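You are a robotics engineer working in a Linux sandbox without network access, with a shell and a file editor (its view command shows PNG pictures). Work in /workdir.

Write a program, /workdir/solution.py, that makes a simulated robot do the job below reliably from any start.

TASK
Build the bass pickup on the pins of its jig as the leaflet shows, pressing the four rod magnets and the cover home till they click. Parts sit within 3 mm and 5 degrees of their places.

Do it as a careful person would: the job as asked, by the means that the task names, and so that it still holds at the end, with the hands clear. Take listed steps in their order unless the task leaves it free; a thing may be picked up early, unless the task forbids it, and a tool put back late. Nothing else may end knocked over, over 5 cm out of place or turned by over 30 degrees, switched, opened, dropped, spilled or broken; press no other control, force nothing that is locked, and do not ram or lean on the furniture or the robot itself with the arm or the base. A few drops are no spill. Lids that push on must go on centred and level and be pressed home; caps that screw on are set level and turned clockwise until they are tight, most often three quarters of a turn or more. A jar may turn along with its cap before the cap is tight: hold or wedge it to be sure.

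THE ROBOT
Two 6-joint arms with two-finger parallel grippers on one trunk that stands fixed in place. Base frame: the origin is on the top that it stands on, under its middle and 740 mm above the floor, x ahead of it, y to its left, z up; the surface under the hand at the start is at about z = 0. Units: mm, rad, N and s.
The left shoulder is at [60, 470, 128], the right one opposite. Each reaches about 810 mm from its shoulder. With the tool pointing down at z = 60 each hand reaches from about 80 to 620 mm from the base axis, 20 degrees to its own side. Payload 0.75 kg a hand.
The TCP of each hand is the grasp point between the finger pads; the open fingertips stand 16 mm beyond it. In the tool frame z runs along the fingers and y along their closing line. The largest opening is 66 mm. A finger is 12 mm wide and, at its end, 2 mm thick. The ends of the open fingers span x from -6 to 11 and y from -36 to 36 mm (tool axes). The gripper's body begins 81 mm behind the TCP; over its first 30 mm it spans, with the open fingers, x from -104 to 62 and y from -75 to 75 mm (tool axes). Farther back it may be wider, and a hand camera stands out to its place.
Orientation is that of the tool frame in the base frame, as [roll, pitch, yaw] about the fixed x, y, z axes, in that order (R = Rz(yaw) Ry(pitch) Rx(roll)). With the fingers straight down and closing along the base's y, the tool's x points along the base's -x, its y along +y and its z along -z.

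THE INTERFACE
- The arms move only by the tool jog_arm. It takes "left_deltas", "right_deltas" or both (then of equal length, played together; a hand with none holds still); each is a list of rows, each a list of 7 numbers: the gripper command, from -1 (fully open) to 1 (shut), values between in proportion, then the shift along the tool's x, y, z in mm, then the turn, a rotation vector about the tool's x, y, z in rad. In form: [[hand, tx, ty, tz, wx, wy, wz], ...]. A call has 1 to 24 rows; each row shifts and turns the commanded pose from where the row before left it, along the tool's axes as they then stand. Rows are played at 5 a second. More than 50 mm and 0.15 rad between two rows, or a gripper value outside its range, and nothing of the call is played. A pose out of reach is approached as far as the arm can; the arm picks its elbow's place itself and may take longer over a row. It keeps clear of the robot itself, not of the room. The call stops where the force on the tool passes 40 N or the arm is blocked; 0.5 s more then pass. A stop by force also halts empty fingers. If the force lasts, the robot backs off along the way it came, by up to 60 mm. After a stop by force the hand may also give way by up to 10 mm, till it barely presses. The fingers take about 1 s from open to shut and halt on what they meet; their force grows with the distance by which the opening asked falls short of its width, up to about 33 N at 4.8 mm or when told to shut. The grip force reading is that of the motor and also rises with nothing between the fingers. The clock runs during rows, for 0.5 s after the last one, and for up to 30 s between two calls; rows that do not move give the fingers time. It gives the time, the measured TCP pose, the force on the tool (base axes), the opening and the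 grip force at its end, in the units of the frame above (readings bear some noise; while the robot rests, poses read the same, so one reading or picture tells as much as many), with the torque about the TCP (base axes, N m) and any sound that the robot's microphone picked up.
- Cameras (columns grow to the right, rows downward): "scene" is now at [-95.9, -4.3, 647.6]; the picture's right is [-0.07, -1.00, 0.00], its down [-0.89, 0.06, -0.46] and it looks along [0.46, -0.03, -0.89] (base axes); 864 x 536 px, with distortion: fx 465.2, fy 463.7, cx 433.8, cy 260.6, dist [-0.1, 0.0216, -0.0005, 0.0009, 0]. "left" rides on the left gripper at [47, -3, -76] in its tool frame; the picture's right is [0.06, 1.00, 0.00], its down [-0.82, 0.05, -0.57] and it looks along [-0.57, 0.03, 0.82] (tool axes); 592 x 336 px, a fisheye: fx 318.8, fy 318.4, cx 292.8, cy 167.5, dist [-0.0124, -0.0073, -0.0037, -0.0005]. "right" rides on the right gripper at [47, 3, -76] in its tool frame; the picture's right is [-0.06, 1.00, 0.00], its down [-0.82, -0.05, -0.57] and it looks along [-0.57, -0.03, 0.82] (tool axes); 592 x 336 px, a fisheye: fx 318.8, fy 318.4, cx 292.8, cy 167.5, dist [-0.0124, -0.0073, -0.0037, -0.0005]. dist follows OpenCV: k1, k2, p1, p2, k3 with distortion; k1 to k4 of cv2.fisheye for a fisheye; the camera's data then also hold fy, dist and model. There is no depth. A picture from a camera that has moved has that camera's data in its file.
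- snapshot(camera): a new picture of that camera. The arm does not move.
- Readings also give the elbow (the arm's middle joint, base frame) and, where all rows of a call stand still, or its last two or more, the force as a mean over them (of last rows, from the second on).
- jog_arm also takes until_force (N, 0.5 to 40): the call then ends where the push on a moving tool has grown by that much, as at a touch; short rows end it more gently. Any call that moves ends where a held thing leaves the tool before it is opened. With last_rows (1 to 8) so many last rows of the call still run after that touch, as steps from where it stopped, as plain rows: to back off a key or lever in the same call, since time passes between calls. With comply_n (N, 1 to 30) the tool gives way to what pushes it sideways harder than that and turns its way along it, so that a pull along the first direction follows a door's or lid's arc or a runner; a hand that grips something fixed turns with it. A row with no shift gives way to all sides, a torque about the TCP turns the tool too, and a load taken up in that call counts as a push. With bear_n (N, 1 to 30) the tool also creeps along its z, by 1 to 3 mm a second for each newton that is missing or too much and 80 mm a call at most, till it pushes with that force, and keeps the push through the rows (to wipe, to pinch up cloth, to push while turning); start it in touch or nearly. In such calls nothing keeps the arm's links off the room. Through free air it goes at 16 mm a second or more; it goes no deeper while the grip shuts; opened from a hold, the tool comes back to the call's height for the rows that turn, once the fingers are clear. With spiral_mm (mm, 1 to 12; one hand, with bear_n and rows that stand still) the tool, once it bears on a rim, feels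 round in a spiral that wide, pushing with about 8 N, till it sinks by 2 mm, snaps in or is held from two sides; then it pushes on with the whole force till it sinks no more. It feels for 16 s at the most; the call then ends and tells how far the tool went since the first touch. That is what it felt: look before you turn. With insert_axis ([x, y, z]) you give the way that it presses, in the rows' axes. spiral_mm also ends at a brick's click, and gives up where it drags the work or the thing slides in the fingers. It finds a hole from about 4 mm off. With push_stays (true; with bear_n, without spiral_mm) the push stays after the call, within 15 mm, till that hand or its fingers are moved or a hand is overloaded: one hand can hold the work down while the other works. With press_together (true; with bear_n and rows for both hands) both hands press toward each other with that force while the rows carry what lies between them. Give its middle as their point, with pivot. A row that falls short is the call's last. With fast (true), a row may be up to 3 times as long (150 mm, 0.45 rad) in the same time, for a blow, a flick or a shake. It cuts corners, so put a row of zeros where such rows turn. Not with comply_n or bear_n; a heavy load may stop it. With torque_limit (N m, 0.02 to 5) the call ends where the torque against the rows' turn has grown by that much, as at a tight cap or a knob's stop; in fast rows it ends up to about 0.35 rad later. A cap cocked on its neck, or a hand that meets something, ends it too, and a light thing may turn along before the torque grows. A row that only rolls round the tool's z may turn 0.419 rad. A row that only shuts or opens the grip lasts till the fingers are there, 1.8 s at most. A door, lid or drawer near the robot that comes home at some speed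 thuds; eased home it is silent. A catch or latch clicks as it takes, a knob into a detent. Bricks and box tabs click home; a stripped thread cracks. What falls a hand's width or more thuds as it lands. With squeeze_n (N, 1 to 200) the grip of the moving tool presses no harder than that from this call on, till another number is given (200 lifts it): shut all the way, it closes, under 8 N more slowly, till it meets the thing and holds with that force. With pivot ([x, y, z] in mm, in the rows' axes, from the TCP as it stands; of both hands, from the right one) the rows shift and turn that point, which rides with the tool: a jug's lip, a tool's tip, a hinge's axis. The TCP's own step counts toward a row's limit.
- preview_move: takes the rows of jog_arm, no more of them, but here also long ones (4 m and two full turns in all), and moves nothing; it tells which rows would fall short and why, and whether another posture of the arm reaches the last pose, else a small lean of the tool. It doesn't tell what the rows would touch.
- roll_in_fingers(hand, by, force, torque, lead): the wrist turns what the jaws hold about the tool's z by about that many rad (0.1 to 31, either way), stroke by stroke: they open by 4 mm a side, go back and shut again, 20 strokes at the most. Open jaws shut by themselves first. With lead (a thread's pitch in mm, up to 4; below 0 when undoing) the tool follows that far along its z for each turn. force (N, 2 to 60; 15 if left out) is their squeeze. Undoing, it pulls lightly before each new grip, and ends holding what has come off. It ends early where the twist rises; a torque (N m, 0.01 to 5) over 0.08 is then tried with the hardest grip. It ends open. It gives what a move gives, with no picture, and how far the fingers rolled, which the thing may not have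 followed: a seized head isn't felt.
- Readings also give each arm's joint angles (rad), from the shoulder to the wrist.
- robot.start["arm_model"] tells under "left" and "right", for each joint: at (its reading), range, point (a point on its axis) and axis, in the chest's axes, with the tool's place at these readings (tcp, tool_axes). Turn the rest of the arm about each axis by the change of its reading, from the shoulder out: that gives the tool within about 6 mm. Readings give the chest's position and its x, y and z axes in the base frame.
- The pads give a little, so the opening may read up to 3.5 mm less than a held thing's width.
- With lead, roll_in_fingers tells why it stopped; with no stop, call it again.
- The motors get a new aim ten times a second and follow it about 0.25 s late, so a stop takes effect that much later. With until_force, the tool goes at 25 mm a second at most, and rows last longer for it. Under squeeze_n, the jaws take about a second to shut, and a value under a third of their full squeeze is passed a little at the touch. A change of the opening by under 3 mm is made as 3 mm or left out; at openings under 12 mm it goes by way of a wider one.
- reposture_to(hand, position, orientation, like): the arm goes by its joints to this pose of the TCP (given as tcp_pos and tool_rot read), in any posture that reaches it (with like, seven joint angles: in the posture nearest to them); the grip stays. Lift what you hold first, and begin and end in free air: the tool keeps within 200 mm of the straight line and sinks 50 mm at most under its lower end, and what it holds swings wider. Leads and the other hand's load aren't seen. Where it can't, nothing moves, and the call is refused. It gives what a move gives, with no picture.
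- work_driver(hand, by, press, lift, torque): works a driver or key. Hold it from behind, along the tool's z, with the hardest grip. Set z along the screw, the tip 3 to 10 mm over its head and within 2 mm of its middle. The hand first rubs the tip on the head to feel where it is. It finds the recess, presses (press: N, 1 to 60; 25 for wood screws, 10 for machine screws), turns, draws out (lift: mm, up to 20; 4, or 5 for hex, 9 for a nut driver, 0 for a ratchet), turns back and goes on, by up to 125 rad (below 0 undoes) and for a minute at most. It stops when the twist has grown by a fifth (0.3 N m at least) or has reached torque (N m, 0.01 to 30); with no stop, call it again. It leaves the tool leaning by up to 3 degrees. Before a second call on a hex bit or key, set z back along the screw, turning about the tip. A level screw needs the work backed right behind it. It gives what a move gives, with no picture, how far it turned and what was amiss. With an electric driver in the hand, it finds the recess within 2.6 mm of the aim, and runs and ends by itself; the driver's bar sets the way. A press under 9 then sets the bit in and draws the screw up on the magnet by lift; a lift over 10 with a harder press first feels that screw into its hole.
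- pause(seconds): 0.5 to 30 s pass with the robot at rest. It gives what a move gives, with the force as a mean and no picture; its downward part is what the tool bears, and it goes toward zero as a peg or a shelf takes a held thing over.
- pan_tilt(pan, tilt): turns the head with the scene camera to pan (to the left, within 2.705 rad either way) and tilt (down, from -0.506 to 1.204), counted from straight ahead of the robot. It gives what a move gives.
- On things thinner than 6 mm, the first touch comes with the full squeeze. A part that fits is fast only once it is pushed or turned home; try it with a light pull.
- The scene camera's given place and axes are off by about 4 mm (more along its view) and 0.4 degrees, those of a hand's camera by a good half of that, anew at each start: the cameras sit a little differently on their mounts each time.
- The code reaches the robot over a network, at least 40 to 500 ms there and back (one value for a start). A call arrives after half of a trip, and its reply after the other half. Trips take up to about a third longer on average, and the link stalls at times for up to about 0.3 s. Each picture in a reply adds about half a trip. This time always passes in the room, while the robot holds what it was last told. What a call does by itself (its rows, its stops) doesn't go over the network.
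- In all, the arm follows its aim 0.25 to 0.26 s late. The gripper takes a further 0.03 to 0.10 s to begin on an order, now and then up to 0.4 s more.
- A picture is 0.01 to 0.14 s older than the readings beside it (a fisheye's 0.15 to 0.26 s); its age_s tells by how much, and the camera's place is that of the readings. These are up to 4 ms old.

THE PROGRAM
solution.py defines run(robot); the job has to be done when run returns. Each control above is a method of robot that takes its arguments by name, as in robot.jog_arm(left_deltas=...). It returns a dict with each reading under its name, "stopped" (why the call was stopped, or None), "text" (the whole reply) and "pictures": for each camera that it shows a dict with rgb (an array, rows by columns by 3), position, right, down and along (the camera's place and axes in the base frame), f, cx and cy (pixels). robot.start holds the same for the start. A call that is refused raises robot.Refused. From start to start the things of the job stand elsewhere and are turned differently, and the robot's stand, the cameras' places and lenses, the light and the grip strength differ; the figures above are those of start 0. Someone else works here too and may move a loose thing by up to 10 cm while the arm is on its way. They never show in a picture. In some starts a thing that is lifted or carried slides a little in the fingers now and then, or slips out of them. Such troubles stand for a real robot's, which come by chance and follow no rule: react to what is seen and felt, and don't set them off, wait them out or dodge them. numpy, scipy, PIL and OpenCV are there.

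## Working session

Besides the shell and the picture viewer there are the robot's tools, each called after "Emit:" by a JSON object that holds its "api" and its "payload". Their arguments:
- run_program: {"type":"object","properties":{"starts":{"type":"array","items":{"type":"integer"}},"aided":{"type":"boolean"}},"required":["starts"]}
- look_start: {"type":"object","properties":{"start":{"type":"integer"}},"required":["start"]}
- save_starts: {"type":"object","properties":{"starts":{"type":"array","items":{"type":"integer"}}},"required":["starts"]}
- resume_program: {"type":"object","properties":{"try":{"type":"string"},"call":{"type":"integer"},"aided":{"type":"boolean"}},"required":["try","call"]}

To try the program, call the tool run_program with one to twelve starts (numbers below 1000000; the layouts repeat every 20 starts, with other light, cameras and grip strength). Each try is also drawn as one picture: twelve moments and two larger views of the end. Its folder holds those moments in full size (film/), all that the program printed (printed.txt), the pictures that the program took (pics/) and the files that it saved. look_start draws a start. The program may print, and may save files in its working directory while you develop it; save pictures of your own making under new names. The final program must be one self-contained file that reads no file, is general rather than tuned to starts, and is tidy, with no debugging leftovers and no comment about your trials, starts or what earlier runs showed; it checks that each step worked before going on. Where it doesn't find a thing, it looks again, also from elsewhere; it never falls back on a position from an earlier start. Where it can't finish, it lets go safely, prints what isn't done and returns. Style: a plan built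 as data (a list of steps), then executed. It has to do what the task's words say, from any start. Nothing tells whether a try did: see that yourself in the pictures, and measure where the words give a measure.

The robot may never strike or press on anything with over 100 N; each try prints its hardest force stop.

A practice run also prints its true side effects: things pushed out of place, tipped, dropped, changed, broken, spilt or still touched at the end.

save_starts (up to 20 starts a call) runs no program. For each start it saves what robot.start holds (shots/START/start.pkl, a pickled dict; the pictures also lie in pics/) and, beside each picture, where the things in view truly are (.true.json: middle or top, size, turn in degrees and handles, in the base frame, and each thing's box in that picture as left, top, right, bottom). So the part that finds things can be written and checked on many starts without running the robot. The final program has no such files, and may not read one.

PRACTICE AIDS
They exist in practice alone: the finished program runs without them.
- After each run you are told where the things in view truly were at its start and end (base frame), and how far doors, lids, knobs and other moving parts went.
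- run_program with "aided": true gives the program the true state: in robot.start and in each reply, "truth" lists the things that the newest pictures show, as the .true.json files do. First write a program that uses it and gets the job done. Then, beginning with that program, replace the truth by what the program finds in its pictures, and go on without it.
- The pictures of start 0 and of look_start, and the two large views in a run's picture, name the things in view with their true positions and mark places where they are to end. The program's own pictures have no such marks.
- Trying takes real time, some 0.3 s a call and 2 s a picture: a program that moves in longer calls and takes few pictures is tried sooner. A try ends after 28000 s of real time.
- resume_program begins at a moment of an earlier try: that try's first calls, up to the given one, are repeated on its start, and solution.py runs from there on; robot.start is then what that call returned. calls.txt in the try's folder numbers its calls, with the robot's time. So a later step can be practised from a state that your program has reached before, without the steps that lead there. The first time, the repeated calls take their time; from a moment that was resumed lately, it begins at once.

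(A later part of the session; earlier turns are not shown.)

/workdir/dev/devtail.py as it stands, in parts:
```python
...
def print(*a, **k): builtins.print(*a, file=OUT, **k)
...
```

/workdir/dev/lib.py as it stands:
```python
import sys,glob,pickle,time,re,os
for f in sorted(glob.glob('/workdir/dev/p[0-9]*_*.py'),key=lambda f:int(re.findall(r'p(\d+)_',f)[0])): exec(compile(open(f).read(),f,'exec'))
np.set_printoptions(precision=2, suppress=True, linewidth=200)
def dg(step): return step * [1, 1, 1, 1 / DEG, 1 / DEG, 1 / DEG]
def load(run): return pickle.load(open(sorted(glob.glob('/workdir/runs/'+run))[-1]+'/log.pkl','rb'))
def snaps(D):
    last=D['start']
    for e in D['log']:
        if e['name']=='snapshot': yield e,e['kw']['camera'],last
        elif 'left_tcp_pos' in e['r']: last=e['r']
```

```bash
cd /workdir/dev; cat mm.py; cat > t43.py <<'E'
from lib import *
D=load(sys.argv[1]); a,b=int(sys.argv[2]),int(sys.argv[3])
for e in D['log']:
    if a<=e['n']<=b and e['r'].get('truth'):
        print(e['n'],e['name'],'; '.join('%s %s %s'%(t['name'][:6],t.get('middle',t.get('top')),{k:v for k,v in t.items() if k not in('name','middle','top','box','size','handles','boxes')}) for t in e['r']['truth'] if re.search(sys.argv[4],t['name'])))
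E
python3 t43.py 032_start109 440 470 'plate|rod' | cut -c1-500; C=150,0,450,300 S=2 N=3 python3 mm.py 032 109:248,451,454,461,463,495
```

```text
import sys,glob,cv2,numpy as np
from plot import grid
# mm.py run start:call,call ... : overlay crops;  env C=x0,y0,x1,y1  S=scale N=cols
import os
x0,y0,x1,y1=map(int,os.environ.get('C','0,0,800,560').split(','));sc=float(os.environ.get('S',0.65));ims=[]
for a in sys.argv[2:]:
    s,ns=a.split(':')
    for n in ns.split(','):
        f=glob.glob('/workdir/runs/%s_start%s/o/o%04d*'%(sys.argv[1],s,int(n)))[0];im=cv2.imread(f)
        c=cv2.resize(im[y0:y1,x0:x1],None,fx=sc,fy=sc,interpolation=cv2.INTER_AREA if sc<1 else cv2.INTER_CUBIC)
        if x0>0: cv2.putText(c,s+':'+n,(4,16),0,0.55,(0,255,255),2)
        ims.append(c)
grid(ims,int(os.environ.get('N',3)),'/workdir/v/a.png')
440 jog_arm long b None {'centre': [370.0, -70.0, 31.0], 'yaw': 90.0, 'tilt': 0, 'foot_top_z': [30.0, 32.0]}; short  None {'centre': [352.0, 133.0, 17.0], 'yaw': -105.0, 'tilt': 0, 'foot_top_z': [16.0, 18.0]}; rod ma None {'centre': [370.0, -41.0, 40.0], 'yaw': -46.0, 'tilt': 0, 'foot_top_z': [30.0, 49.0]}; rod ma None {'centre': [259.0, -13.0, 5.0], 'yaw': -91.0, 'tilt': 90, 'foot_top_z': [-1.0, 10.0]}; rod ma None {'centre': [435.0, 85.0, 5.0], 'yaw': 150.0, 'tilt': 90, 'foot_top_z': [-1.0, 10
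441 jog_arm long b None {'centre': [370.0, -70.0, 31.0], 'yaw': 90.0, 'tilt': 0, 'foot_top_z': [30.0, 32.0]}; short  None {'centre': [352.0, 133.0, 17.0], 'yaw': -105.0, 'tilt': 0, 'foot_top_z': [16.0, 18.0]}; rod ma None {'centre': [370.0, -41.0, 40.0], 'yaw': -46.0, 'tilt': 0, 'foot_top_z': [30.0, 49.0]}; rod ma None {'centre': [259.0, -13.0, 5.0], 'yaw': -91.0, 'tilt': 90, 'foot_top_z': [-1.0, 10.0]}; rod ma None {'centre': [435.0, 85.0, 5.0], 'yaw': 150.0, 'tilt': 90, 'foot_top_z': [-1.0, 10
442 jog_arm long b None {'centre': [370.0, -70.0, 31.0], 'yaw': 90.0, 'tilt': 0, 'foot_top_z': [30.0, 32.0]}; short  None {'centre': [352.0, 133.0, 17.0], 'yaw': -105.0, 'tilt': 0, 'foot_top_z': [16.0, 18.0]}; rod ma None {'centre': [370.0, -41.0, 40.0], 'yaw': -46.0, 'tilt': 0, 'foot_top_z': [30.0, 49.0]}; rod ma None {'centre': [259.0, -13.0, 5.0], 'yaw': -91.0, 'tilt': 90, 'foot_top_z': [-1.0, 10.0]}; rod ma None {'centre': [435.0, 85.0, 5.0], 'yaw': 150.0, 'tilt': 90, 'foot_top_z': [-1.0, 10
443 snapshot long b None {'centre': [370.0, -70.0, 31.0], 'yaw': 90.0, 'tilt': 0, 'foot_top_z': [30.0, 32.0]}; short  None {'centre': [352.0, 133.0, 17.0], 'yaw': -105.0, 'tilt': 0, 'foot_top_z': [16.0, 18.0]}; rod ma None {'centre': [370.0, -41.0, 40.0], 'yaw': -46.0, 'tilt': 0, 'foot_top_z': [30.0, 49.0]}; rod ma None {'centre': [259.0, -13.0, 5.0], 'yaw': -91.0, 'tilt': 90, 'foot_top_z': [-1.0, 10.0]}; rod ma None {'centre': [435.0, 85.0, 5.0], 'yaw': 150.0, 'tilt': 90, 'foot_top_z': [-1.0, 1
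444 jog_arm long b None {'centre': [370.0, -70.0, 31.0], 'yaw': 90.0, 'tilt': 0, 'foot_top_z': [30.0, 32.0]}; short  None {'centre': [352.0, 133.0, 17.0], 'yaw': -105.0, 'tilt': 0, 'foot_top_z': [16.0, 18.0]}; rod ma None {'centre': [370.0, -41.0, 40.0], 'yaw': -46.0, 'tilt': 0, 'foot_top_z': [30.0, 49.0]}; rod ma None {'centre': [259.0, -13.0, 5.0], 'yaw': -91.0, 'tilt': 90, 'foot_top_z': [-1.0, 10.0]}; rod ma None {'centre': [429.0, 88.0, 5.0], 'yaw': 151.0, 'tilt': 90, 'foot_top_z': [-1.0, 11
445 jog_arm long b None {'centre': [370.0, -70.0, 31.0], 'yaw': 90.0, 'tilt': 0, 'foot_top_z': [30.0, 32.0]}; short  None {'centre': [352.0, 133.0, 17.0], 'yaw': -105.0, 'tilt': 0, 'foot_top_z': [16.0, 18.0]}; rod ma None {'centre': [370.0, -41.0, 40.0], 'yaw': -46.0, 'tilt': 0, 'foot_top_z': [30.0, 49.0]}; rod ma None {'centre': [259.0, -13.0, 5.0], 'yaw': -91.0, 'tilt': 90, 'foot_top_z': [-1.0, 10.0]}; rod ma None {'centre': [434.0, 84.0, 53.0], 'yaw': 151.0, 'tilt': 90, 'foot_top_z': [47.0, 5
446 snapshot long b None {'centre': [370.0, -70.0, 31.0], 'yaw': 90.0, 'tilt': 0, 'foot_top_z': [30.0, 32.0]}; short  None {'centre': [352.0, 133.0, 17.0], 'yaw': -105.0, 'tilt': 0, 'foot_top_z': [16.0, 18.0]}; rod ma None {'centre': [370.0, -41.0, 40.0], 'yaw': -46.0, 'tilt': 0, 'foot_top_z': [30.0, 49.0]}; rod ma None {'centre': [259.0, -13.0, 5.0], 'yaw': -91.0, 'tilt': 90, 'foot_top_z': [-1.0, 10.0]}; rod ma None {'centre': [434.0, 84.0, 53.0], 'yaw': 151.0, 'tilt': 90, 'foot_top_z': [47.0, 
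447 preview_move long b None {'centre': [370.0, -70.0, 31.0], 'yaw': 90.0, 'tilt': 0, 'foot_top_z': [30.0, 32.0]}; short  None {'centre': [352.0, 133.0, 17.0], 'yaw': -105.0, 'tilt': 0, 'foot_top_z': [16.0, 18.0]}; rod ma None {'centre': [370.0, -41.0, 40.0], 'yaw': -46.0, 'tilt': 0, 'foot_top_z': [30.0, 49.0]}; rod ma None {'centre': [259.0, -13.0, 5.0], 'yaw': -91.0, 'tilt': 90, 'foot_top_z': [-1.0, 10.0]}; rod ma None {'centre': [434.0, 84.0, 54.0], 'yaw': 151.0, 'tilt': 90, 'foot_top_z': [48
448 jog_arm long b None {'centre': [370.0, -70.0, 31.0], 'yaw': 90.0, 'tilt': 0, 'foot_top_z': [30.0, 32.0]}; short  None {'centre': [352.0, 133.0, 17.0], 'yaw': -105.0, 'tilt': 0, 'foot_top_z': [16.0, 18.0]}; rod ma None {'centre': [370.0, -41.0, 40.0], 'yaw': -46.0, 'tilt': 0, 'foot_top_z': [30.0, 49.0]}; rod ma None {'centre': [259.0, -13.0, 5.0], 'yaw': -91.0, 'tilt': 90, 'foot_top_z': [-1.0, 10.0]}; rod ma None {'centre': [356.0, -54.0, 115.0], 'yaw': -66.0, 'tilt': 177, 'foot_top_z': [105.
449 jog_arm long b None {'centre': [370.0, -70.0, 31.0], 'yaw': 90.0, 'tilt': 0, 'foot_top_z': [30.0, 32.0]}; short  None {'centre': [352.0, 133.0, 17.0], 'yaw': -105.0, 'tilt': 0, 'foot_top_z': [16.0, 18.0]}; rod ma None {'centre': [370.0, -41.0, 40.0], 'yaw': -46.0, 'tilt': 0, 'foot_top_z': [30.0, 49.0]}; rod ma None {'centre': [259.0, -13.0, 5.0], 'yaw': -91.0, 'tilt': 90, 'foot_top_z': [-1.0, 10.0]}; rod ma None {'centre': [371.0, -60.0, 82.0], 'yaw': -71.0, 'tilt': 179, 'foot_top_z': [72.0,
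450 jog_arm long b None {'centre': [370.0, -70.0, 31.0], 'yaw': 90.0, 'tilt': 0, 'foot_top_z': [30.0, 32.0]}; short  None {'centre': [352.0, 133.0, 17.0], 'yaw': -105.0, 'tilt': 0, 'foot_top_z': [16.0, 18.0]}; rod ma None {'centre': [370.0, -41.0, 40.0], 'yaw': -46.0, 'tilt': 0, 'foot_top_z': [30.0, 49.0]}; rod ma None {'centre': [259.0, -13.0, 5.0], 'yaw': -91.0, 'tilt': 90, 'foot_top_z': [-1.0, 10.0]}; rod ma None {'centre': [370.0, -61.0, 74.0], 'yaw': -70.0, 'tilt': 178, 'foot_top_z': [65.0,
451 snapshot long b None {'centre': [370.0, -70.0, 31.0], 'yaw': 90.0, 'tilt': 0, 'foot_top_z': [30.0, 32.0]}; short  None {'centre': [352.0, 133.0, 17.0], 'yaw': -105.0, 'tilt': 0, 'foot_top_z': [16.0, 18.0]}; rod ma None {'centre': [370.0, -41.0, 40.0], 'yaw': -46.0, 'tilt': 0, 'foot_top_z': [30.0, 49.0]}; rod ma None {'centre': [259.0, -13.0, 5.0], 'yaw': -91.0, 'tilt': 90, 'foot_top_z': [-1.0, 10.0]}; rod ma None {'centre': [370.0, -60.0, 75.0], 'yaw': -70.0, 'tilt': 178, 'foot_top_z': [65.0
452 jog_arm long b None {'centre': [370.0, -70.0, 31.0], 'yaw': 90.0, 'tilt': 0, 'foot_top_z': [30.0, 32.0]}; short  None {'centre': [352.0, 133.0, 17.0], 'yaw': -105.0, 'tilt': 0, 'foot_top_z': [16.0, 18.0]}; rod ma None {'centre': [370.0, -41.0, 40.0], 'yaw': -46.0, 'tilt': 0, 'foot_top_z': [30.0, 49.0]}; rod ma None {'centre': [259.0, -13.0, 5.0], 'yaw': -91.0, 'tilt': 90, 'foot_top_z': [-1.0, 10.0]}; rod ma None {'centre': [368.0, -60.0, 56.0], 'yaw': -70.0, 'tilt': 179, 'foot_top_z': [47.0,
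453 jog_arm long b None {'centre': [370.0, -70.0, 31.0], 'yaw': 90.0, 'tilt': 0, 'foot_top_z': [30.0, 32.0]}; short  None {'centre': [352.0, 133.0, 17.0], 'yaw': -105.0, 'tilt': 0, 'foot_top_z': [16.0, 18.0]}; rod ma None {'centre': [370.0, -41.0, 40.0], 'yaw': -46.0, 'tilt': 0, 'foot_top_z': [30.0, 49.0]}; rod ma None {'centre': [259.0, -13.0, 5.0], 'yaw': -91.0, 'tilt': 90, 'foot_top_z': [-1.0, 10.0]}; rod ma None {'centre': [369.0, -60.0, 48.0], 'yaw': -70.0, 'tilt': 179, 'foot_top_z': [39.0,
454 snapshot long b None {'centre': [370.0, -70.0, 31.0], 'yaw': 90.0, 'tilt': 0, 'foot_top_z': [30.0, 32.0]}; short  None {'centre': [352.0, 133.0, 17.0], 'yaw': -105.0, 'tilt': 0, 'foot_top_z': [16.0, 18.0]}; rod ma None {'centre': [370.0, -41.0, 40.0], 'yaw': -46.0, 'tilt': 0, 'foot_top_z': [30.0, 49.0]}; rod ma None {'centre': [259.0, -13.0, 5.0], 'yaw': -91.0, 'tilt': 90, 'foot_top_z': [-1.0, 10.0]}; rod ma None {'centre': [369.0, -60.0, 48.0], 'yaw': -70.0, 'tilt': 179, 'foot_top_z': [39.0
455 jog_arm long b None {'centre': [370.0, -70.0, 31.0], 'yaw': 90.0, 'tilt': 0, 'foot_top_z': [30.0, 32.0]}; short  None {'centre': [352.0, 133.0, 17.0], 'yaw': -105.0, 'tilt': 0, 'foot_top_z': [16.0, 18.0]}; rod ma None {'centre': [370.0, -41.0, 40.0], 'yaw': -46.0, 'tilt': 0, 'foot_top_z': [30.0, 49.0]}; rod ma None {'centre': [259.0, -13.0, 5.0], 'yaw': -91.0, 'tilt': 90, 'foot_top_z': [-1.0, 10.0]}; rod ma None {'centre': [369.0, -60.0, 45.0], 'yaw': -70.0, 'tilt': 179, 'foot_top_z': [35.0,
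456 jog_arm long b None {'centre': [370.0, -70.0, 31.0], 'yaw': 90.0, 'tilt': 0, 'foot_top_z': [30.0, 32.0]}; short  None {'centre': [352.0, 133.0, 17.0], 'yaw': -105.0, 'tilt': 0, 'foot_top_z': [16.0, 18.0]}; rod ma None {'centre': [370.0, -41.0, 40.0], 'yaw': -46.0, 'tilt': 0, 'foot_top_z': [30.0, 49.0]}; rod ma None {'centre': [259.0, -13.0, 5.0], 'yaw': -91.0, 'tilt': 90, 'foot_top_z': [-1.0, 10.0]}; rod ma None {'centre': [369.0, -60.0, 43.0], 'yaw': -71.0, 'tilt': 179, 'foot_top_z': [34.0,
457 jog_arm long b None {'centre': [370.0, -70.0, 31.0], 'yaw': 90.0, 'tilt': 0, 'foot_top_z': [30.0, 32.0]}; short  None {'centre': [352.0, 133.0, 17.0], 'yaw': -105.0, 'tilt': 0, 'foot_top_z': [16.0, 18.0]}; rod ma None {'centre': [370.0, -41.0, 40.0], 'yaw': -46.0, 'tilt': 0, 'foot_top_z': [30.0, 49.0]}; rod ma None {'centre': [259.0, -13.0, 5.0], 'yaw': -91.0, 'tilt': 90, 'foot_top_z': [-1.0, 10.0]}; rod ma None {'centre': [369.0, -60.0, 43.0], 'yaw': -71.0, 'tilt': 179, 'foot_top_z': [33.0,
458 jog_arm long b None {'centre': [370.0, -70.0, 31.0], 'yaw': 90.0, 'tilt': 0, 'foot_top_z': [30.0, 32.0]}; short  None {'centre': [352.0, 133.0, 17.0], 'yaw': -105.0, 'tilt': 0, 'foot_top_z': [16.0, 18.0]}; rod ma None {'centre': [370.0, -42.0, 40.0], 'yaw': -46.0, 'tilt': 0, 'foot_top_z': [30.0, 49.0]}; rod ma None {'centre': [259.0, -13.0, 5.0], 'yaw': -91.0, 'tilt': 90, 'foot_top_z': [-1.0, 10.0]}; rod ma None {'centre': [369.0, -60.0, 43.0], 'yaw': -71.0, 'tilt': 179, 'foot_top_z': [33.0,
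459 jog_arm long b None {'centre': [370.0, -70.0, 31.0], 'yaw': 90.0, 'tilt': 0, 'foot_top_z': [30.0, 32.0]}; short  None {'centre': [352.0, 133.0, 17.0], 'yaw': -105.0, 'tilt': 0, 'foot_top_z': [16.0, 18.0]}; rod ma None {'centre': [370.0, -42.0, 40.0], 'yaw': -46.0, 'tilt': 0, 'foot_top_z': [30.0, 49.0]}; rod ma None {'centre': [259.0, -13.0, 5.0], 'yaw': -91.0, 'tilt': 90, 'foot_top_z': [-1.0, 10.0]}; rod ma None {'centre': [370.0, -60.0, 43.0], 'yaw': -71.0, 'tilt': 179, 'foot_top_z': [33.0,
460 jog_arm long b None {'centre': [370.0, -70.0, 31.0], 'yaw': 90.0, 'tilt': 0, 'foot_top_z': [30.0, 32.0]}; short  None {'centre': [352.0, 133.0, 17.0], 'yaw': -105.0, 'tilt': 0, 'foot_top_z': [16.0, 18.0]}; rod ma None {'centre': [370.0, -41.0, 40.0], 'yaw': -46.0, 'tilt': 0, 'foot_top_z': [30.0, 49.0]}; rod ma None {'centre': [259.0, -13.0, 5.0], 'yaw': -91.0, 'tilt': 90, 'foot_top_z': [-1.0, 10.0]}; rod ma None {'centre': [370.0, -60.0, 43.0], 'yaw': -71.0, 'tilt': 179, 'foot_top_z': [33.0,
461 snapshot long b None {'centre': [370.0, -70.0, 31.0], 'yaw': 90.0, 'tilt': 0, 'foot_top_z': [30.0, 32.0]}; short  None {'centre': [352.0, 133.0, 17.0], 'yaw': -105.0, 'tilt': 0, 'foot_top_z': [16.0, 18.0]}; rod ma None {'centre': [370.0, -41.0, 40.0], 'yaw': -46.0, 'tilt': 0, 'foot_top_z': [30.0, 49.0]}; rod ma None {'centre': [259.0, -13.0, 5.0], 'yaw': -91.0, 'tilt': 90, 'foot_top_z': [-1.0, 10.0]}; rod ma None {'centre': [370.0, -60.0, 43.0], 'yaw': -71.0, 'tilt': 179, 'foot_top_z': [33.0
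462 jog_arm long b None {'centre': [370.0, -70.0, 31.0], 'yaw': 90.0, 'tilt': 0, 'foot_top_z': [30.0, 32.0]}; short  None {'centre': [352.0, 133.0, 17.0], 'yaw': -105.0, 'tilt': 0, 'foot_top_z': [16.0, 18.0]}; rod ma None {'centre': [370.0, -41.0, 40.0], 'yaw': -46.0, 'tilt': 0, 'foot_top_z': [30.0, 49.0]}; rod ma None {'centre': [259.0, -13.0, 5.0], 'yaw': -91.0, 'tilt': 90, 'foot_top_z': [-1.0, 10.0]}; rod ma None {'centre': [371.0, -56.0, 42.0], 'yaw': -73.0, 'tilt': 179, 'foot_top_z': [33.0,
463 snapshot long b None {'centre': [370.0, -70.0, 31.0], 'yaw': 90.0, 'tilt': 0, 'foot_top_z': [30.0, 32.0]}; short  None {'centre': [352.0, 133.0, 17.0], 'yaw': -105.0, 'tilt': 0, 'foot_top_z': [16.0, 18.0]}; rod ma None {'centre': [370.0, -41.0, 40.0], 'yaw': -46.0, 'tilt': 0, 'foot_top_z': [30.0, 49.0]}; rod ma None {'centre': [259.0, -13.0, 5.0], 'yaw': -91.0, 'tilt': 90, 'foot_top_z': [-1.0, 10.0]}; rod ma None {'centre': [371.0, -56.0, 42.0], 'yaw': -73.0, 'tilt': 179, 'foot_top_z': [33.0
464 jog_arm long b None {'centre': [370.0, -70.0, 31.0], 'yaw': 90.0, 'tilt': 0, 'foot_top_z': [30.0, 32.0]}; short  None {'centre': [352.0, 133.0, 17.0], 'yaw': -105.0, 'tilt': 0, 'foot_top_z': [16.0, 18.0]}; rod ma None {'centre': [370.0, -41.0, 40.0], 'yaw': -46.0, 'tilt': 0, 'foot_top_z': [30.0, 49.0]}; rod ma None {'centre': [259.0, -13.0, 5.0], 'yaw': -91.0, 'tilt': 90, 'foot_top_z': [-1.0, 10.0]}; rod ma None {'centre': [371.0, -57.0, 43.0], 'yaw': -72.0, 'tilt': 179, 'foot_top_z': [33.0,
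465 jog_arm long b None {'centre': [370.0, -70.0, 31.0], 'yaw': 90.0, 'tilt': 0, 'foot_top_z': [30.0, 32.0]}; short  None {'centre': [352.0, 133.0, 17.0], 'yaw': -105.0, 'tilt': 0, 'foot_top_z': [16.0, 18.0]}; rod ma None {'centre': [370.0, -41.0, 40.0], 'yaw': -46.0, 'tilt': 0, 'foot_top_z': [30.0, 49.0]}; rod ma None {'centre': [259.0, -13.0, 5.0], 'yaw': -91.0, 'tilt': 90, 'foot_top_z': [-1.0, 10.0]}; rod ma None {'centre': [369.0, -56.0, 43.0], 'yaw': -72.0, 'tilt': 179, 'foot_top_z': [33.0,
466 jog_arm long b None {'centre': [370.0, -70.0, 31.0], 'yaw': 90.0, 'tilt': 0, 'foot_top_z': [30.0, 32.0]}; short  None {'centre': [352.0, 133.0, 17.0], 'yaw': -105.0, 'tilt': 0, 'foot_top_z': [16.0, 18.0]}; rod ma None {'centre': [370.0, -41.0, 40.0], 'yaw': -46.0, 'tilt': 0, 'foot_top_z': [30.0, 49.0]}; rod ma None {'centre': [259.0, -13.0, 5.0], 'yaw': -91.0, 'tilt': 90, 'foot_top_z': [-1.0, 10.0]}; rod ma None {'centre': [368.0, -55.0, 43.0], 'yaw': -71.0, 'tilt': 179, 'foot_top_z': [33.0,
467 jog_arm long b None {'centre': [370.0, -70.0, 31.0], 'yaw': 90.0, 'tilt': 0, 'foot_top_z': [30.0, 32.0]}; short  None {'centre': [352.0, 133.0, 17.0], 'yaw': -105.0, 'tilt': 0, 'foot_top_z': [16.0, 18.0]}; rod ma None {'centre': [370.0, -41.0, 40.0], 'yaw': -46.0, 'tilt': 0, 'foot_top_z': [30.0, 49.0]}; rod ma None {'centre': [259.0, -13.0, 5.0], 'yaw': -91.0, 'tilt': 90, 'foot_top_z': [-1.0, 10.0]}; rod ma None {'centre': [369.0, -55.0, 43.0], 'yaw': -71.0, 'tilt': 179, 'foot_top_z': [33.0,
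468 jog_arm long b None {'centre': [370.0, -70.0, 31.0], 'yaw': 90.0, 'tilt': 0, 'foot_top_z': [30.0, 32.0]}; short  None {'centre': [352.0, 133.0, 17.0], 'yaw': -105.0, 'tilt': 0, 'foot_top_z': [16.0, 18.0]}; rod ma None {'centre': [370.0, -41.0, 40.0], 'yaw': -46.0, 'tilt': 0, 'foot_top_z': [30.0, 49.0]}; rod ma None {'centre': [259.0, -13.0, 5.0], 'yaw': -91.0, 'tilt': 90, 'foot_top_z': [-1.0, 10.0]}; rod ma None {'centre': [369.0, -55.0, 43.0], 'yaw': -71.0, 'tilt': 179, 'foot_top_z': [33.0,
469 jog_arm long b None {'centre': [370.0, -70.0, 31.0], 'yaw': 90.0, 'tilt': 0, 'foot_top_z': [30.0, 32.0]}; short  None {'centre': [352.0, 133.0, 17.0], 'yaw': -105.0, 'tilt': 0, 'foot_top_z': [16.0, 18.0]}; rod ma None {'centre': [370.0, -41.0, 40.0], 'yaw': -46.0, 'tilt': 0, 'foot_top_z': [30.0, 49.0]}; rod ma None {'centre': [259.0, -13.0, 5.0], 'yaw': -91.0, 'tilt': 90, 'foot_top_z': [-1.0, 10.0]}; rod ma None {'centre': [369.0, -55.0, 43.0], 'yaw': -71.0, 'tilt': 179, 'foot_top_z': [33.0,
470 snapshot long b None {'centre': [370.0, -70.0, 31.0], 'yaw': 90.0, 'tilt': 0, 'foot_top_z': [30.0, 32.0]}; short  None {'centre': [352.0, 133.0, 17.0], 'yaw': -105.0, 'tilt': 0, 'foot_top_z': [16.0, 18.0]}; rod ma None {'centre': [370.0, -41.0, 40.0], 'yaw': -46.0, 'tilt': 0, 'foot_top_z': [30.0, 49.0]}; rod ma None {'centre': [259.0, -13.0, 5.0], 'yaw': -91.0, 'tilt': 90, 'foot_top_z': [-1.0, 10.0]}; rod ma None {'centre': [369.0, -55.0, 43.0], 'yaw': -71.0, 'tilt': 179, 'foot_top_z': [33.0
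```

View /workdir/v/a.png

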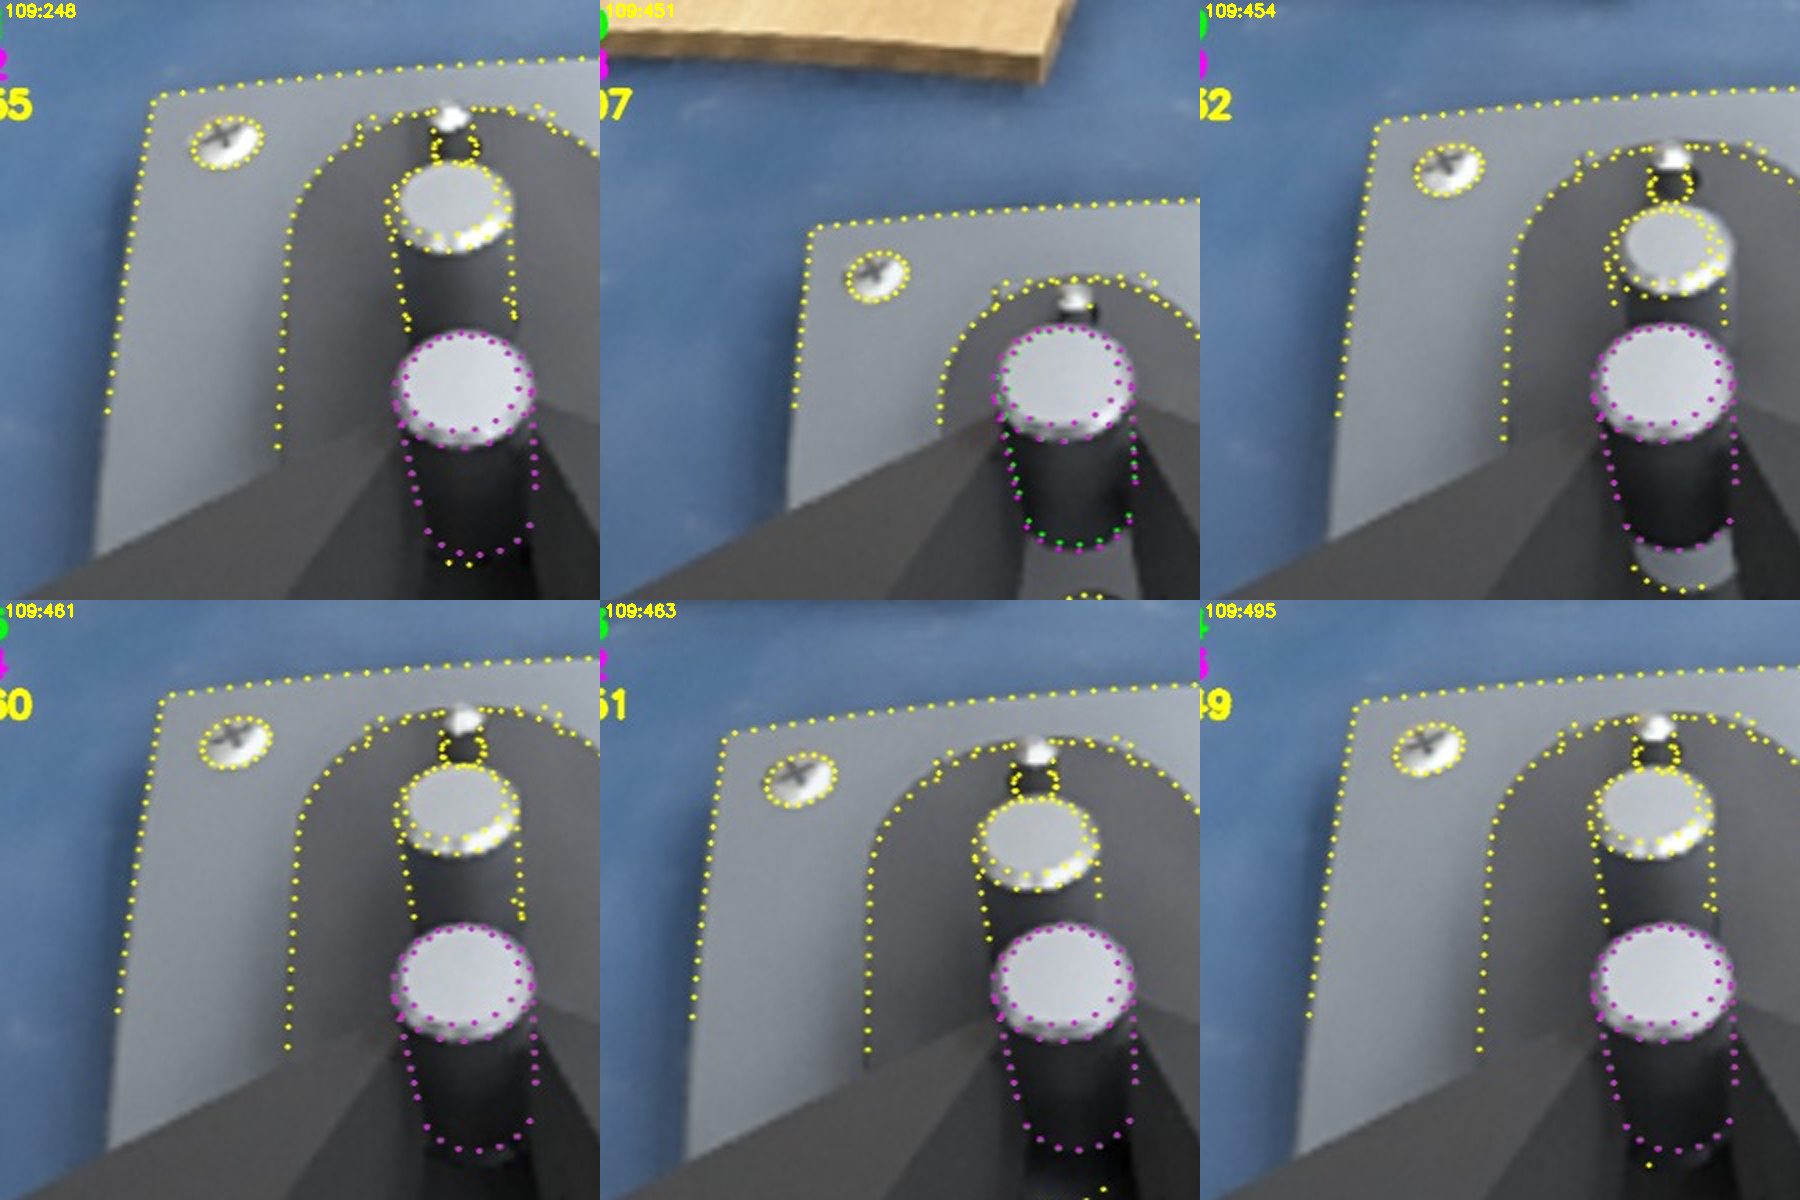

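```bash
cd /workdir/dev; cat > t44.py <<'E'
import glob,re,sys,numpy as np
for d in sorted(glob.glob('/workdir/runs/03[02]_*')):
    L=open(d+'/out.txt').read().split('\n'); out=[]; cur=None
    cal={l.split()[1]:np.array(re.findall(r'\[(.*)\]',l)[0].split(),float) for l in L if l.startswith('cal ')}
    for l in L:
        m=re.match(r'#\d+ SEAT magnet (\w+) h\d+ l(-?\d+)',l)
        if m: cur=dict(h=m[1],lean=-int(m[2]),ev=''); out.append(cur); continue
        if re.match(r'#\d+ S',l): cur=None
        if cur is None: continue
        v=lambda: np.array(re.findall(r'\[([^\]]*)\]',l)[0].split(),float)
        if l.startswith('  t ') and 'hold' not in cur and 'F[' in l: cur['t']=v()[:3]
        if l.startswith('  g '): cur['hold']=v()
        if l.startswith('  a ') and 'hold' in cur:
            cur['hold']=cur['hold']+np.array(re.findall(r'slid \[([^\]]*)\]',l)[0].split(),float)[:3]*(not cur['ev'])
        if 'hold' in cur:
            if l.startswith('  t ') and 'F[' in l: cur['ev']+=' t%.1f'%v()[2]
            if l.startswith('  p '): cur['ev']+=' p'
            if 'first touch' in l: cur['ev']+=' spi'
            if 'snap' in l: cur['ev']+=' SNAP'
    for c in out:
        if 'hold' not in c: continue
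        a=np.radians(c['lean']); top=np.array([np.cos(a),0,-np.sin(a)]); up=np.array([-np.sin(a),0,-np.cos(a)])
        foot=c['hold']-9.5*top
        print(d[-3:],c['h'][0],c['lean'],'clear %.1f'%((np.array([-1.6,0,16])-foot)@top),'axis ht %.1f'%((c['hold']-np.array([8.3,0,16]))@up),'touch up %.1f along %.1f'%(c['t']@up,c['t']@top),'mount',cal[c['h']][6:9],c['ev'][:50])
E
python3 t44.py
```

```text
100 r 40 clear 4.1 axis ht 2.9 touch up 2.2 along -1.3 mount [0.1 0.4 3.9]  t3.0 spi SNAP
100 r 40 clear 3.7 axis ht 2.7 touch up 2.1 along -0.8 mount [0.1 0.4 3.9]  SNAP t1.0
100 r 35 clear 7.4 axis ht 2.4 touch up 0.8 along 0.1 mount [0.1 0.4 3.9]  SNAP t0.1
100 r 40 clear 6.6 axis ht 2.9 touch up 2.4 along 0.1 mount [0.1 0.4 3.9]  SNAP t-0.6
101 r 40 clear 5.5 axis ht 4.1 touch up 1.0 along 0.2 mount [-0.4  0.9  1.3]  SNAP t1.1
101 r 35 clear 5.3 axis ht 2.9 touch up 2.2 along -0.0 mount [-0.4  0.9  1.3]  SNAP t-1.2
101 r 35 clear 4.6 axis ht 3.7 touch up 0.9 along -1.2 mount [-0.4  0.9  1.3]  SNAP t0.4
101 r 40 clear 6.2 axis ht 3.6 touch up 1.5 along 0.6 mount [-0.4  0.9  1.3]  SNAP t-0.2
102 r 40 clear 6.9 axis ht 3.3 touch up 1.6 along 0.0 mount [-1.6 -0.   0.3]  SNAP t1.2
102 r 40 clear 5.3 axis ht 2.6 touch up 1.7 along -0.1 mount [-1.6 -0.   0.3]  SNAP t1.1
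102 l 40 clear 5.7 axis ht 3.1 touch up 1.9 along 0.4 mount [0.2 0.  0.6]  t4.5 spi SNAP
102 r 40 clear 6.7 axis ht 2.7 touch up 0.9 along -0.3 mount [-1.6 -0.   0.3]  t0.7 spi SNAP
103 r 40 clear 6.3 axis ht 3.2 touch up 1.7 along 0.4 mount [ 0.3 -0.3  1.4]  SNAP t-1.2
103 r 35 clear 5.9 axis ht 4.0 touch up 0.6 along 0.5 mount [ 0.3 -0.3  1.4]  SNAP t0.6
103 r 35 clear 5.7 axis ht 4.3 touch up 0.3 along -0.3 mount [ 0.3 -0.3  1.4]  SNAP t0.6
103 r 40 clear 5.2 axis ht 4.0 touch up 1.4 along 0.2 mount [ 0.3 -0.3  1.4]  t2.4 spi SNAP
104 r 40 clear 6.6 axis ht 3.8 touch up 0.6 along 0.1 mount [-0.3  0.2  2.9]  SNAP t0.7
104 l 50 clear 6.2 axis ht 3.5 touch up 1.7 along -0.8 mount [2.4 0.1 3.2]  SNAP t1.9
104 r 40 clear 5.8 axis ht 4.1 touch up 0.7 along 0.3 mount [-0.3  0.2  2.9]  t20.1 spi t17.7 spi t17.5 spi t18.4 spi t18.0 spi
104 r 40 clear 5.9 axis ht 4.4 touch up 0.5 along 0.2 mount [-0.3  0.2  2.9]  t20.5 spi t18.1 spi t18.7 spi t18.7 spi t18.2 spi
104 r 40 clear 6.7 axis ht 2.3 touch up 1.2 along 0.1 mount [-0.3  0.2  2.9]  t18.5 spi t18.4 spi t19.0 spi t18.4 spi t19.2 spi
104 r 40 clear 6.6 axis ht 3.5 touch up 0.6 along 0.0 mount [-0.3  0.2  2.9]  t-0.3
105 r 40 clear 7.7 axis ht 3.5 touch up 0.8 along -0.1 mount [-2.2  2.2  4.1]  SNAP t-0.5
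105 r 35 clear 5.6 axis ht 4.1 touch up 1.3 along -0.1 mount [-2.2  2.2  4.1]  t0.5 spi SNAP
105 r 35 clear 4.7 axis ht 4.2 touch up 0.7 along 0.2 mount [-2.2  2.2  4.1]  t1.3 spi SNAP
105 r 40 clear 7.1 axis ht 4.7 touch up -0.4 along 0.7 mount [-2.2  2.2  4.1]  SNAP t0.8
106 r 40 clear 5.9 axis ht 4.3 touch up 0.1 along 0.8 mount [4.3 0.7 5.3]  SNAP t1.9
106 r 40 clear 7.1 axis ht 3.3 touch up 1.0 along 0.2 mount [4.3 0.7 5.3]  SNAP t0.4
106 r 40 clear 6.7 axis ht 3.8 touch up 0.7 along 0.4 mount [4.3 0.7 5.3]  SNAP t0.3
106 r 40 clear 5.8 axis ht 3.6 touch up 1.3 along -0.1 mount [4.3 0.7 5.3]  t2.1 spi SNAP
107 r 40 clear 6.8 axis ht 2.8 touch up 2.4 along 0.6 mount [ 0.2 -0.7  0. ]  SNAP t2.0
107 r 45 clear 6.2 axis ht 3.2 touch up 1.3 along 1.0 mount [ 0.2 -0.7  0. ]  t3.1 spi SNAP
107 r 40 clear 7.3 axis ht 3.7 touch up 1.1 along 1.5 mount [ 0.2 -0.7  0. ]  t4.9 spi SNAP
107 r 40 clear 5.5 axis ht 3.2 touch up 1.7 along -0.3 mount [ 0.2 -0.7  0. ]  t2.0 spi SNAP
108 r 40 clear 6.5 axis ht 4.1 touch up 0.4 along 0.1 mount [ 2.1  0.5 -2.3]  t1.3 spi SNAP
108 r 40 clear 6.7 axis ht 3.8 touch up 0.6 along 0.0 mount [ 2.1  0.5 -2.3]  SNAP t-0.0
108 r 40 clear 6.2 axis ht 4.1 touch up 1.1 along -0.4 mount [ 2.1  0.5 -2.3]  SNAP t-0.6
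108 r 40 clear 5.9 axis ht 2.8 touch up 1.2 along -0.0 mount [ 2.1  0.5 -2.3]  t4.8 spi t1.3 spi SNAP
109 r 35 clear 5.5 axis ht 2.9 touch up 2.8 along -0.5 mount [ 1.6 -1.3  2. ]  SNAP t-0.4
109 r 35 clear 2.6 axis ht 2.8 touch up 2.6 along -1.5 mount [ 1.6 -1.3  2. ]  t1.4 p p p t0.9 p p p t1.1 p p p t0.9 p p p t-1.8
109 r 35 clear 1.0 axis ht 2.7 touch up 4.4 along -1.3 mount [ 1.6 -1.3  2. ]  t3.5 spi t3.6 spi t3.6 spi p t4.0 spi t-2.2
110 r 40 clear 6.0 axis ht 4.2 touch up 0.9 along 0.1 mount [1.5 0.4 1.4]  SNAP t2.0
110 r 40 clear 5.0 axis ht 3.5 touch up 2.1 along -0.7 mount [1.5 0.4 1.4]  SNAP t0.7
110 r 40 clear 5.6 axis ht 3.4 touch up 1.7 along -0.4 mount [1.5 0.4 1.4]  SNAP t-0.2
110 r 40 clear 6.4 axis ht 3.9 touch up 0.9 along 0.2 mount [1.5 0.4 1.4]  SNAP t0.8
111 r 40 clear 6.5 axis ht 4.1 touch up 1.4 along -0.3 mount [0.6 0.9 2.7]  SNAP t0.5
111 r 35 clear 5.4 axis ht 3.4 touch up 1.8 along 0.3 mount [0.6 0.9 2.7]  t0.2 SNAP p
111 r 40 clear 5.5 axis ht 3.5 touch up 1.4 along -0.3 mount [0.6 0.9 2.7]  t1.3 spi SNAP
111 r 45 clear 4.8 axis ht 3.8 touch up 1.8 along -0.4 mount [0.6 0.9 2.7]  t2.2 spi SNAP
112 l 40 clear 5.1 axis ht 4.9 touch up 0.4 along 0.5 mount [-1.8 -1.4 -3.3]  t3.2 spi SNAP
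112 r 40 clear 6.1 axis ht 3.5 touch up 1.3 along 0.3 mount [-2.2 -0.1  1.9]  SNAP t0.5
112 r 40 clear 5.5 axis ht 3.4 touch up 1.7 along -0.4 mount [-2.2 -0.1  1.9]  t2.6 spi SNAP
112 r 40 clear 6.4 axis ht 3.7 touch up 1.4 along 0.1 mount [-2.2 -0.1  1.9]  SNAP t0.4
113 r 40 clear 5.8 axis ht 3.4 touch up 1.5 along -0.8 mount [1.8 0.4 2.6]  SNAP t-0.1
113 r 40 clear 3.6 axis ht 3.3 touch up 1.8 along -0.7 mount [1.8 0.4 2.6]  t0.0 p p p t1.0 p p p t1.0 p p p t0.9 p p p t-0.5
113 r 40 clear 6.4 axis ht 4.5 touch up 0.5 along -0.3 mount [1.8 0.4 2.6]  t2.8 spi SNAP
113 r 40 clear 5.8 axis ht 4.1 touch up 1.2 along 0.6 mount [1.8 0.4 2.6]  SNAP t0.0
113 r 40 clear 5.9 axis ht 4.1 touch up 0.8 along 0.6 mount [1.8 0.4 2.6]  SNAP t-0.2
114 r 40 clear 7.1 axis ht 3.2 touch up 2.0 along 0.7 mount [-3.2  0.5  1.8]  t3.3 spi SNAP
114 r 35 clear 6.9 axis ht 4.0 touch up 0.6 along 1.6 mount [-3.2  0.5  1.8]  t4.3 spi t-0.2 p p p t-4.3 SNAP p
114 r 40 clear 6.7 axis ht 3.2 touch up 0.9 along 0.3 mount [-3.2  0.5  1.8]  SNAP t3.0
114 r 40 clear 6.9 axis ht 3.5 touch up 0.4 along 0.6 mount [-3.2  0.5  1.8]  t4.5 spi SNAP
115 r 40 clear 6.2 axis ht 3.2 touch up 1.6 along 0.1 mount [-1.4  0.1  0.4]  t1.5 spi SNAP
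115 r 40 clear 6.1 axis ht 3.8 touch up 0.9 along 0.3 mount [-1.4  0.1  0.4]  t3.5 spi SNAP
115 r 35 clear 5.3 axis ht 2.5 touch up 2.7 along 0.4 mount [-1.4  0.1  0.4]  SNAP t-0.7
115 r 40 clear 6.7 axis ht 3.2 touch up 1.2 along 0.4 mount [-1.4  0.1  0.4]  SNAP t0.3
116 r 40 clear 6.2 axis ht 3.8 touch up 1.7 along 0.1 mount [-0.4  1.1  1.2]  SNAP t0.7
116 r 40 clear 6.5 axis ht 2.5 touch up 1.0 along 0.2 mount [-0.4  1.1  1.2]  SNAP t0.6
116 r 40 clear 6.3 axis ht 3.6 touch up 1.1 along -0.2 mount [-0.4  1.1  1.2]  t1.3 SNAP p
116 r 40 clear 5.6 axis ht 3.7 touch up 1.3 along -0.3 mount [-0.4  1.1  1.2]  SNAP t0.4
117 r 40 clear 5.9 axis ht 3.7 touch up 2.2 along 0.0 mount [-1.6  1.1 -4.2]  SNAP t0.3
117 r 40 clear 4.9 axis ht 4.1 touch up 1.3 along -0.2 mount [-1.6  1.1 -4.2]  SNAP t1.2
117 r 35 clear 5.0 axis ht 4.0 touch up 1.7 along -0.2 mount [-1.6  1.1 -4.2]  SNAP t-0.3
119 r 40 clear 7.7 axis ht 2.3 touch up 1.8 along -0.0 mount [1.6 1.9 0.1]  SNAP t-0.3
121 r 40 clear 7.2 axis ht 4.0 touch up 0.3 along 0.5 mount [ 2.5  0.3 -0.9]  SNAP t0.1
121 r 35 clear 5.0 axis ht 4.0 touch up 0.7 along -0.8 mount [ 2.5  0.3 -0.9]  SNAP t0.2
121 r 35 clear 5.1 axis ht 3.2 touch up 2.0 along 0.2 mount [ 2.5  0.3 -0.9]  SNAP t-1.4
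121 r 40 clear 7.1 axis ht 2.0 touch up 0.2 along 0.4 mount [ 2.5  0.3 -0.9]  SNAP t0.7
```

```bash
cd /workdir/dev; tail -32 /workdir/runs/032_start117/out.txt | cut -c1-170 | sed 's/  */ /g' | uniq -c | head -30; sed -n '/done: magnet 1/,$p' /workdir/runs/032_start119/out.txt | cut -c1-170 | sed 's/  */ /g' | head -14; cat t38.py; python3 - <<'E'
from lib import *
for s in (117,119):
    D=load('032_start%d'%s)
    ims=[e['pics']['scene']['rgb'] for e in D['log'] if e['name']=='snapshot' and e['kw']['camera']=='scene']
    cv2.imwrite('/workdir/v/s%d.png'%s,ims[-1][:,:,::-1])
a=np.hstack([cv2.imread('/workdir/v/s%d.png'%s) for s in (117,119)]); cv2.imwrite('/workdir/v/a.png',a)
E
```

```text
      1 #185 SEAT magnet right h120 l-35 r0.0 a-4 g14 e0 cost 0.9 at [302. -38. 5.]
      1  s #187 magnet m0.64 [-2.4 0.3 -0.1 -1.2]
      1  s #189 magnet m0.76 [-0.1 0.3 -0.1 -0.7]
      1  t True 10 [-1.1 -0.5 -1.3 -0.6 -0.2 -0.6] F[-4.4 -7.7 6.8]
      1  s #200 magnet m0.64 [ 0.1 -0.3 0.5 0. ]
      1  g 8.1 [ 3.2 0. 14.8]
      1  a #208 [-0.8 -0.6 32.1 -0.1 0.1 -0.1] m0.67 slid [-0.1 -0. -0. 0.1] jig m0.70 [ 0.2 -0.4 0.6]
      1  a #211 [ 0.3 0.7 9.7 0. 0.3 -0. ] m0.68 slid [-0. -0. -0. 0.1] jig m0.68 [ 0.4 -0.3 1. ]
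      1  #237 {'heard': 'snap'}
      1  t True 27 [-0.4 0. -0.3 -0.3 0.2 0.3] F[-10.1 -10.8 8.1]
      1  s #243 magnet m0.67 [0.2 0.3 0.1 0. ]
      1  c True
      1 done: magnet 3 pressed into the long plate
      1 #250 SEAT magnet right h75 l-40 r0.0 a-4 g4 e0 cost 2.2 at [ 260. -174. 13.]
      1  s #252 magnet m0.77 [-0.8 0.2 -0. -0.6]
      1  s #252 magnet m0.82 [ 0.8 -0.5 -0.2 0.4]
      1  s #254 magnet m0.73 [-0.1 -0.2 0.4 -0. ]
      1  t True 20 [-1. -1.2 0.5 0.4 0.5 -0.4] F[-4. -5.9 9.1]
      1  s #275 magnet m0.19 [0. 0. 0. 0.]
      1 magnet 4 pressed into the long plate: the magnet is not where it was
     11 magnet 4 pressed into the long plate: neither hand can get at the magnet
      1 stopped: gave up after 12 attempts (neither hand can get at the magnet); not done: magnet 4 pressed into the long plate, coil round the magnets, short plate onto the magn
done: magnet 1 pressed into the long plate
#147 SEAT magnet right h52 l-45 r0.0 a-4 g14 e0 cost 1.8 at [ 396. -258. 5.]
 s #149 magnet m0.67 [-5.9 -2.4 -0.4 -4.1]
magnet 2 pressed into the long plate: the fingers have no room at the magnet
#164 SEAT magnet right h52 l-45 r0.0 a-4 g14 e0 cost 1.8 at [ 396. -258. 5.]
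 s #166 magnet m0.61 [-5.6 -1.8 -0.4 -3.6]
magnet 2 pressed into the long plate: the fingers have no room at the magnet
#181 SEAT magnet right h52 l-45 r0.0 a-4 g14 e0 cost 1.8 at [ 396. -258. 5.]
 s #183 magnet m0.61 [-5.8 -2.1 -0.4 -3.5]
magnet 2 pressed into the long plate: the fingers have no room at the magnet
#198 SEAT magnet right h52 l-45 r0.0 a-4 g14 e0 cost 1.8 at [ 396. -258. 5.]
 s #200 magnet m0.66 [-4.8 -1. -0.6 -4.8]
magnet 2 pressed into the long plate: the fingers have no room at the magnet
#215 SEAT magnet right h52 l-45 r0.0 a-4 g14 e0 cost 1.8 at [ 396. -258. 5.]
from lib import *
from t26 import Fake
D = load('030_start101')
pic = [e for e in D['log'] if e['n'] == 438][0]['pics']['scene']
R = Fake(D['start'], pic); S = Survey(D['start']); B = Bench(S); E = Eyes(R, B); E.find_jig()
E.look_over({LEAFLET: 1, BOARD: 1, RACK: 1, COVER: 1})
for t in B.things: print(t.kind.name, t.place, yaw_of(t.pose) / DEG)
P = Planner([Arm(R, h, B) for h in HANDS], B)
sc = np.r_[np.ones(6) / DEG, 1, 1, 1, np.ones(3) / DEG]
for err in (0, 1):
    S.errors[:24] = err * np.r_[np.array([-1.1, -0.1, -0.1, 3.1, 0.9, 3.6, -1.8, -0.4, -1.2, 0, 0, -0.1]) / sc, np.array([-0.3, 0.1, 0., -0.7, 2.2, -1.1, -0.4, 0.9, 1.3, 0, 0, 0]) / sc]
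    t = B.all(COVER)[0]; ob = B.obstacles(t)
    print([(round(c, 1), g.arm.hand, round(g.heading / DEG), round(g.lean / DEG)) for c, g in P.grasps(t, True)])
for arm in P.arms:
  for quarter in (0, 2):
    for lean in (-40, -20, 0, 20, 40):
        g = Grasp(arm, heading_of(t) + quarter * np.pi / 2, lean * DEG, 0, 14, 0); tool = g.tool(t)
        o = []
        for p in (shifted(tool, 3 * UP), backed_off(tool, HOVER)):
            q = arm.chain.joints(p); o += [float(round(arm.chain.slack(q), 2)), round(ob.room(arm.balls(q, 46)))] if q is not None else []
        print(arm.hand, round(g.heading / DEG), lean, o, q)
```

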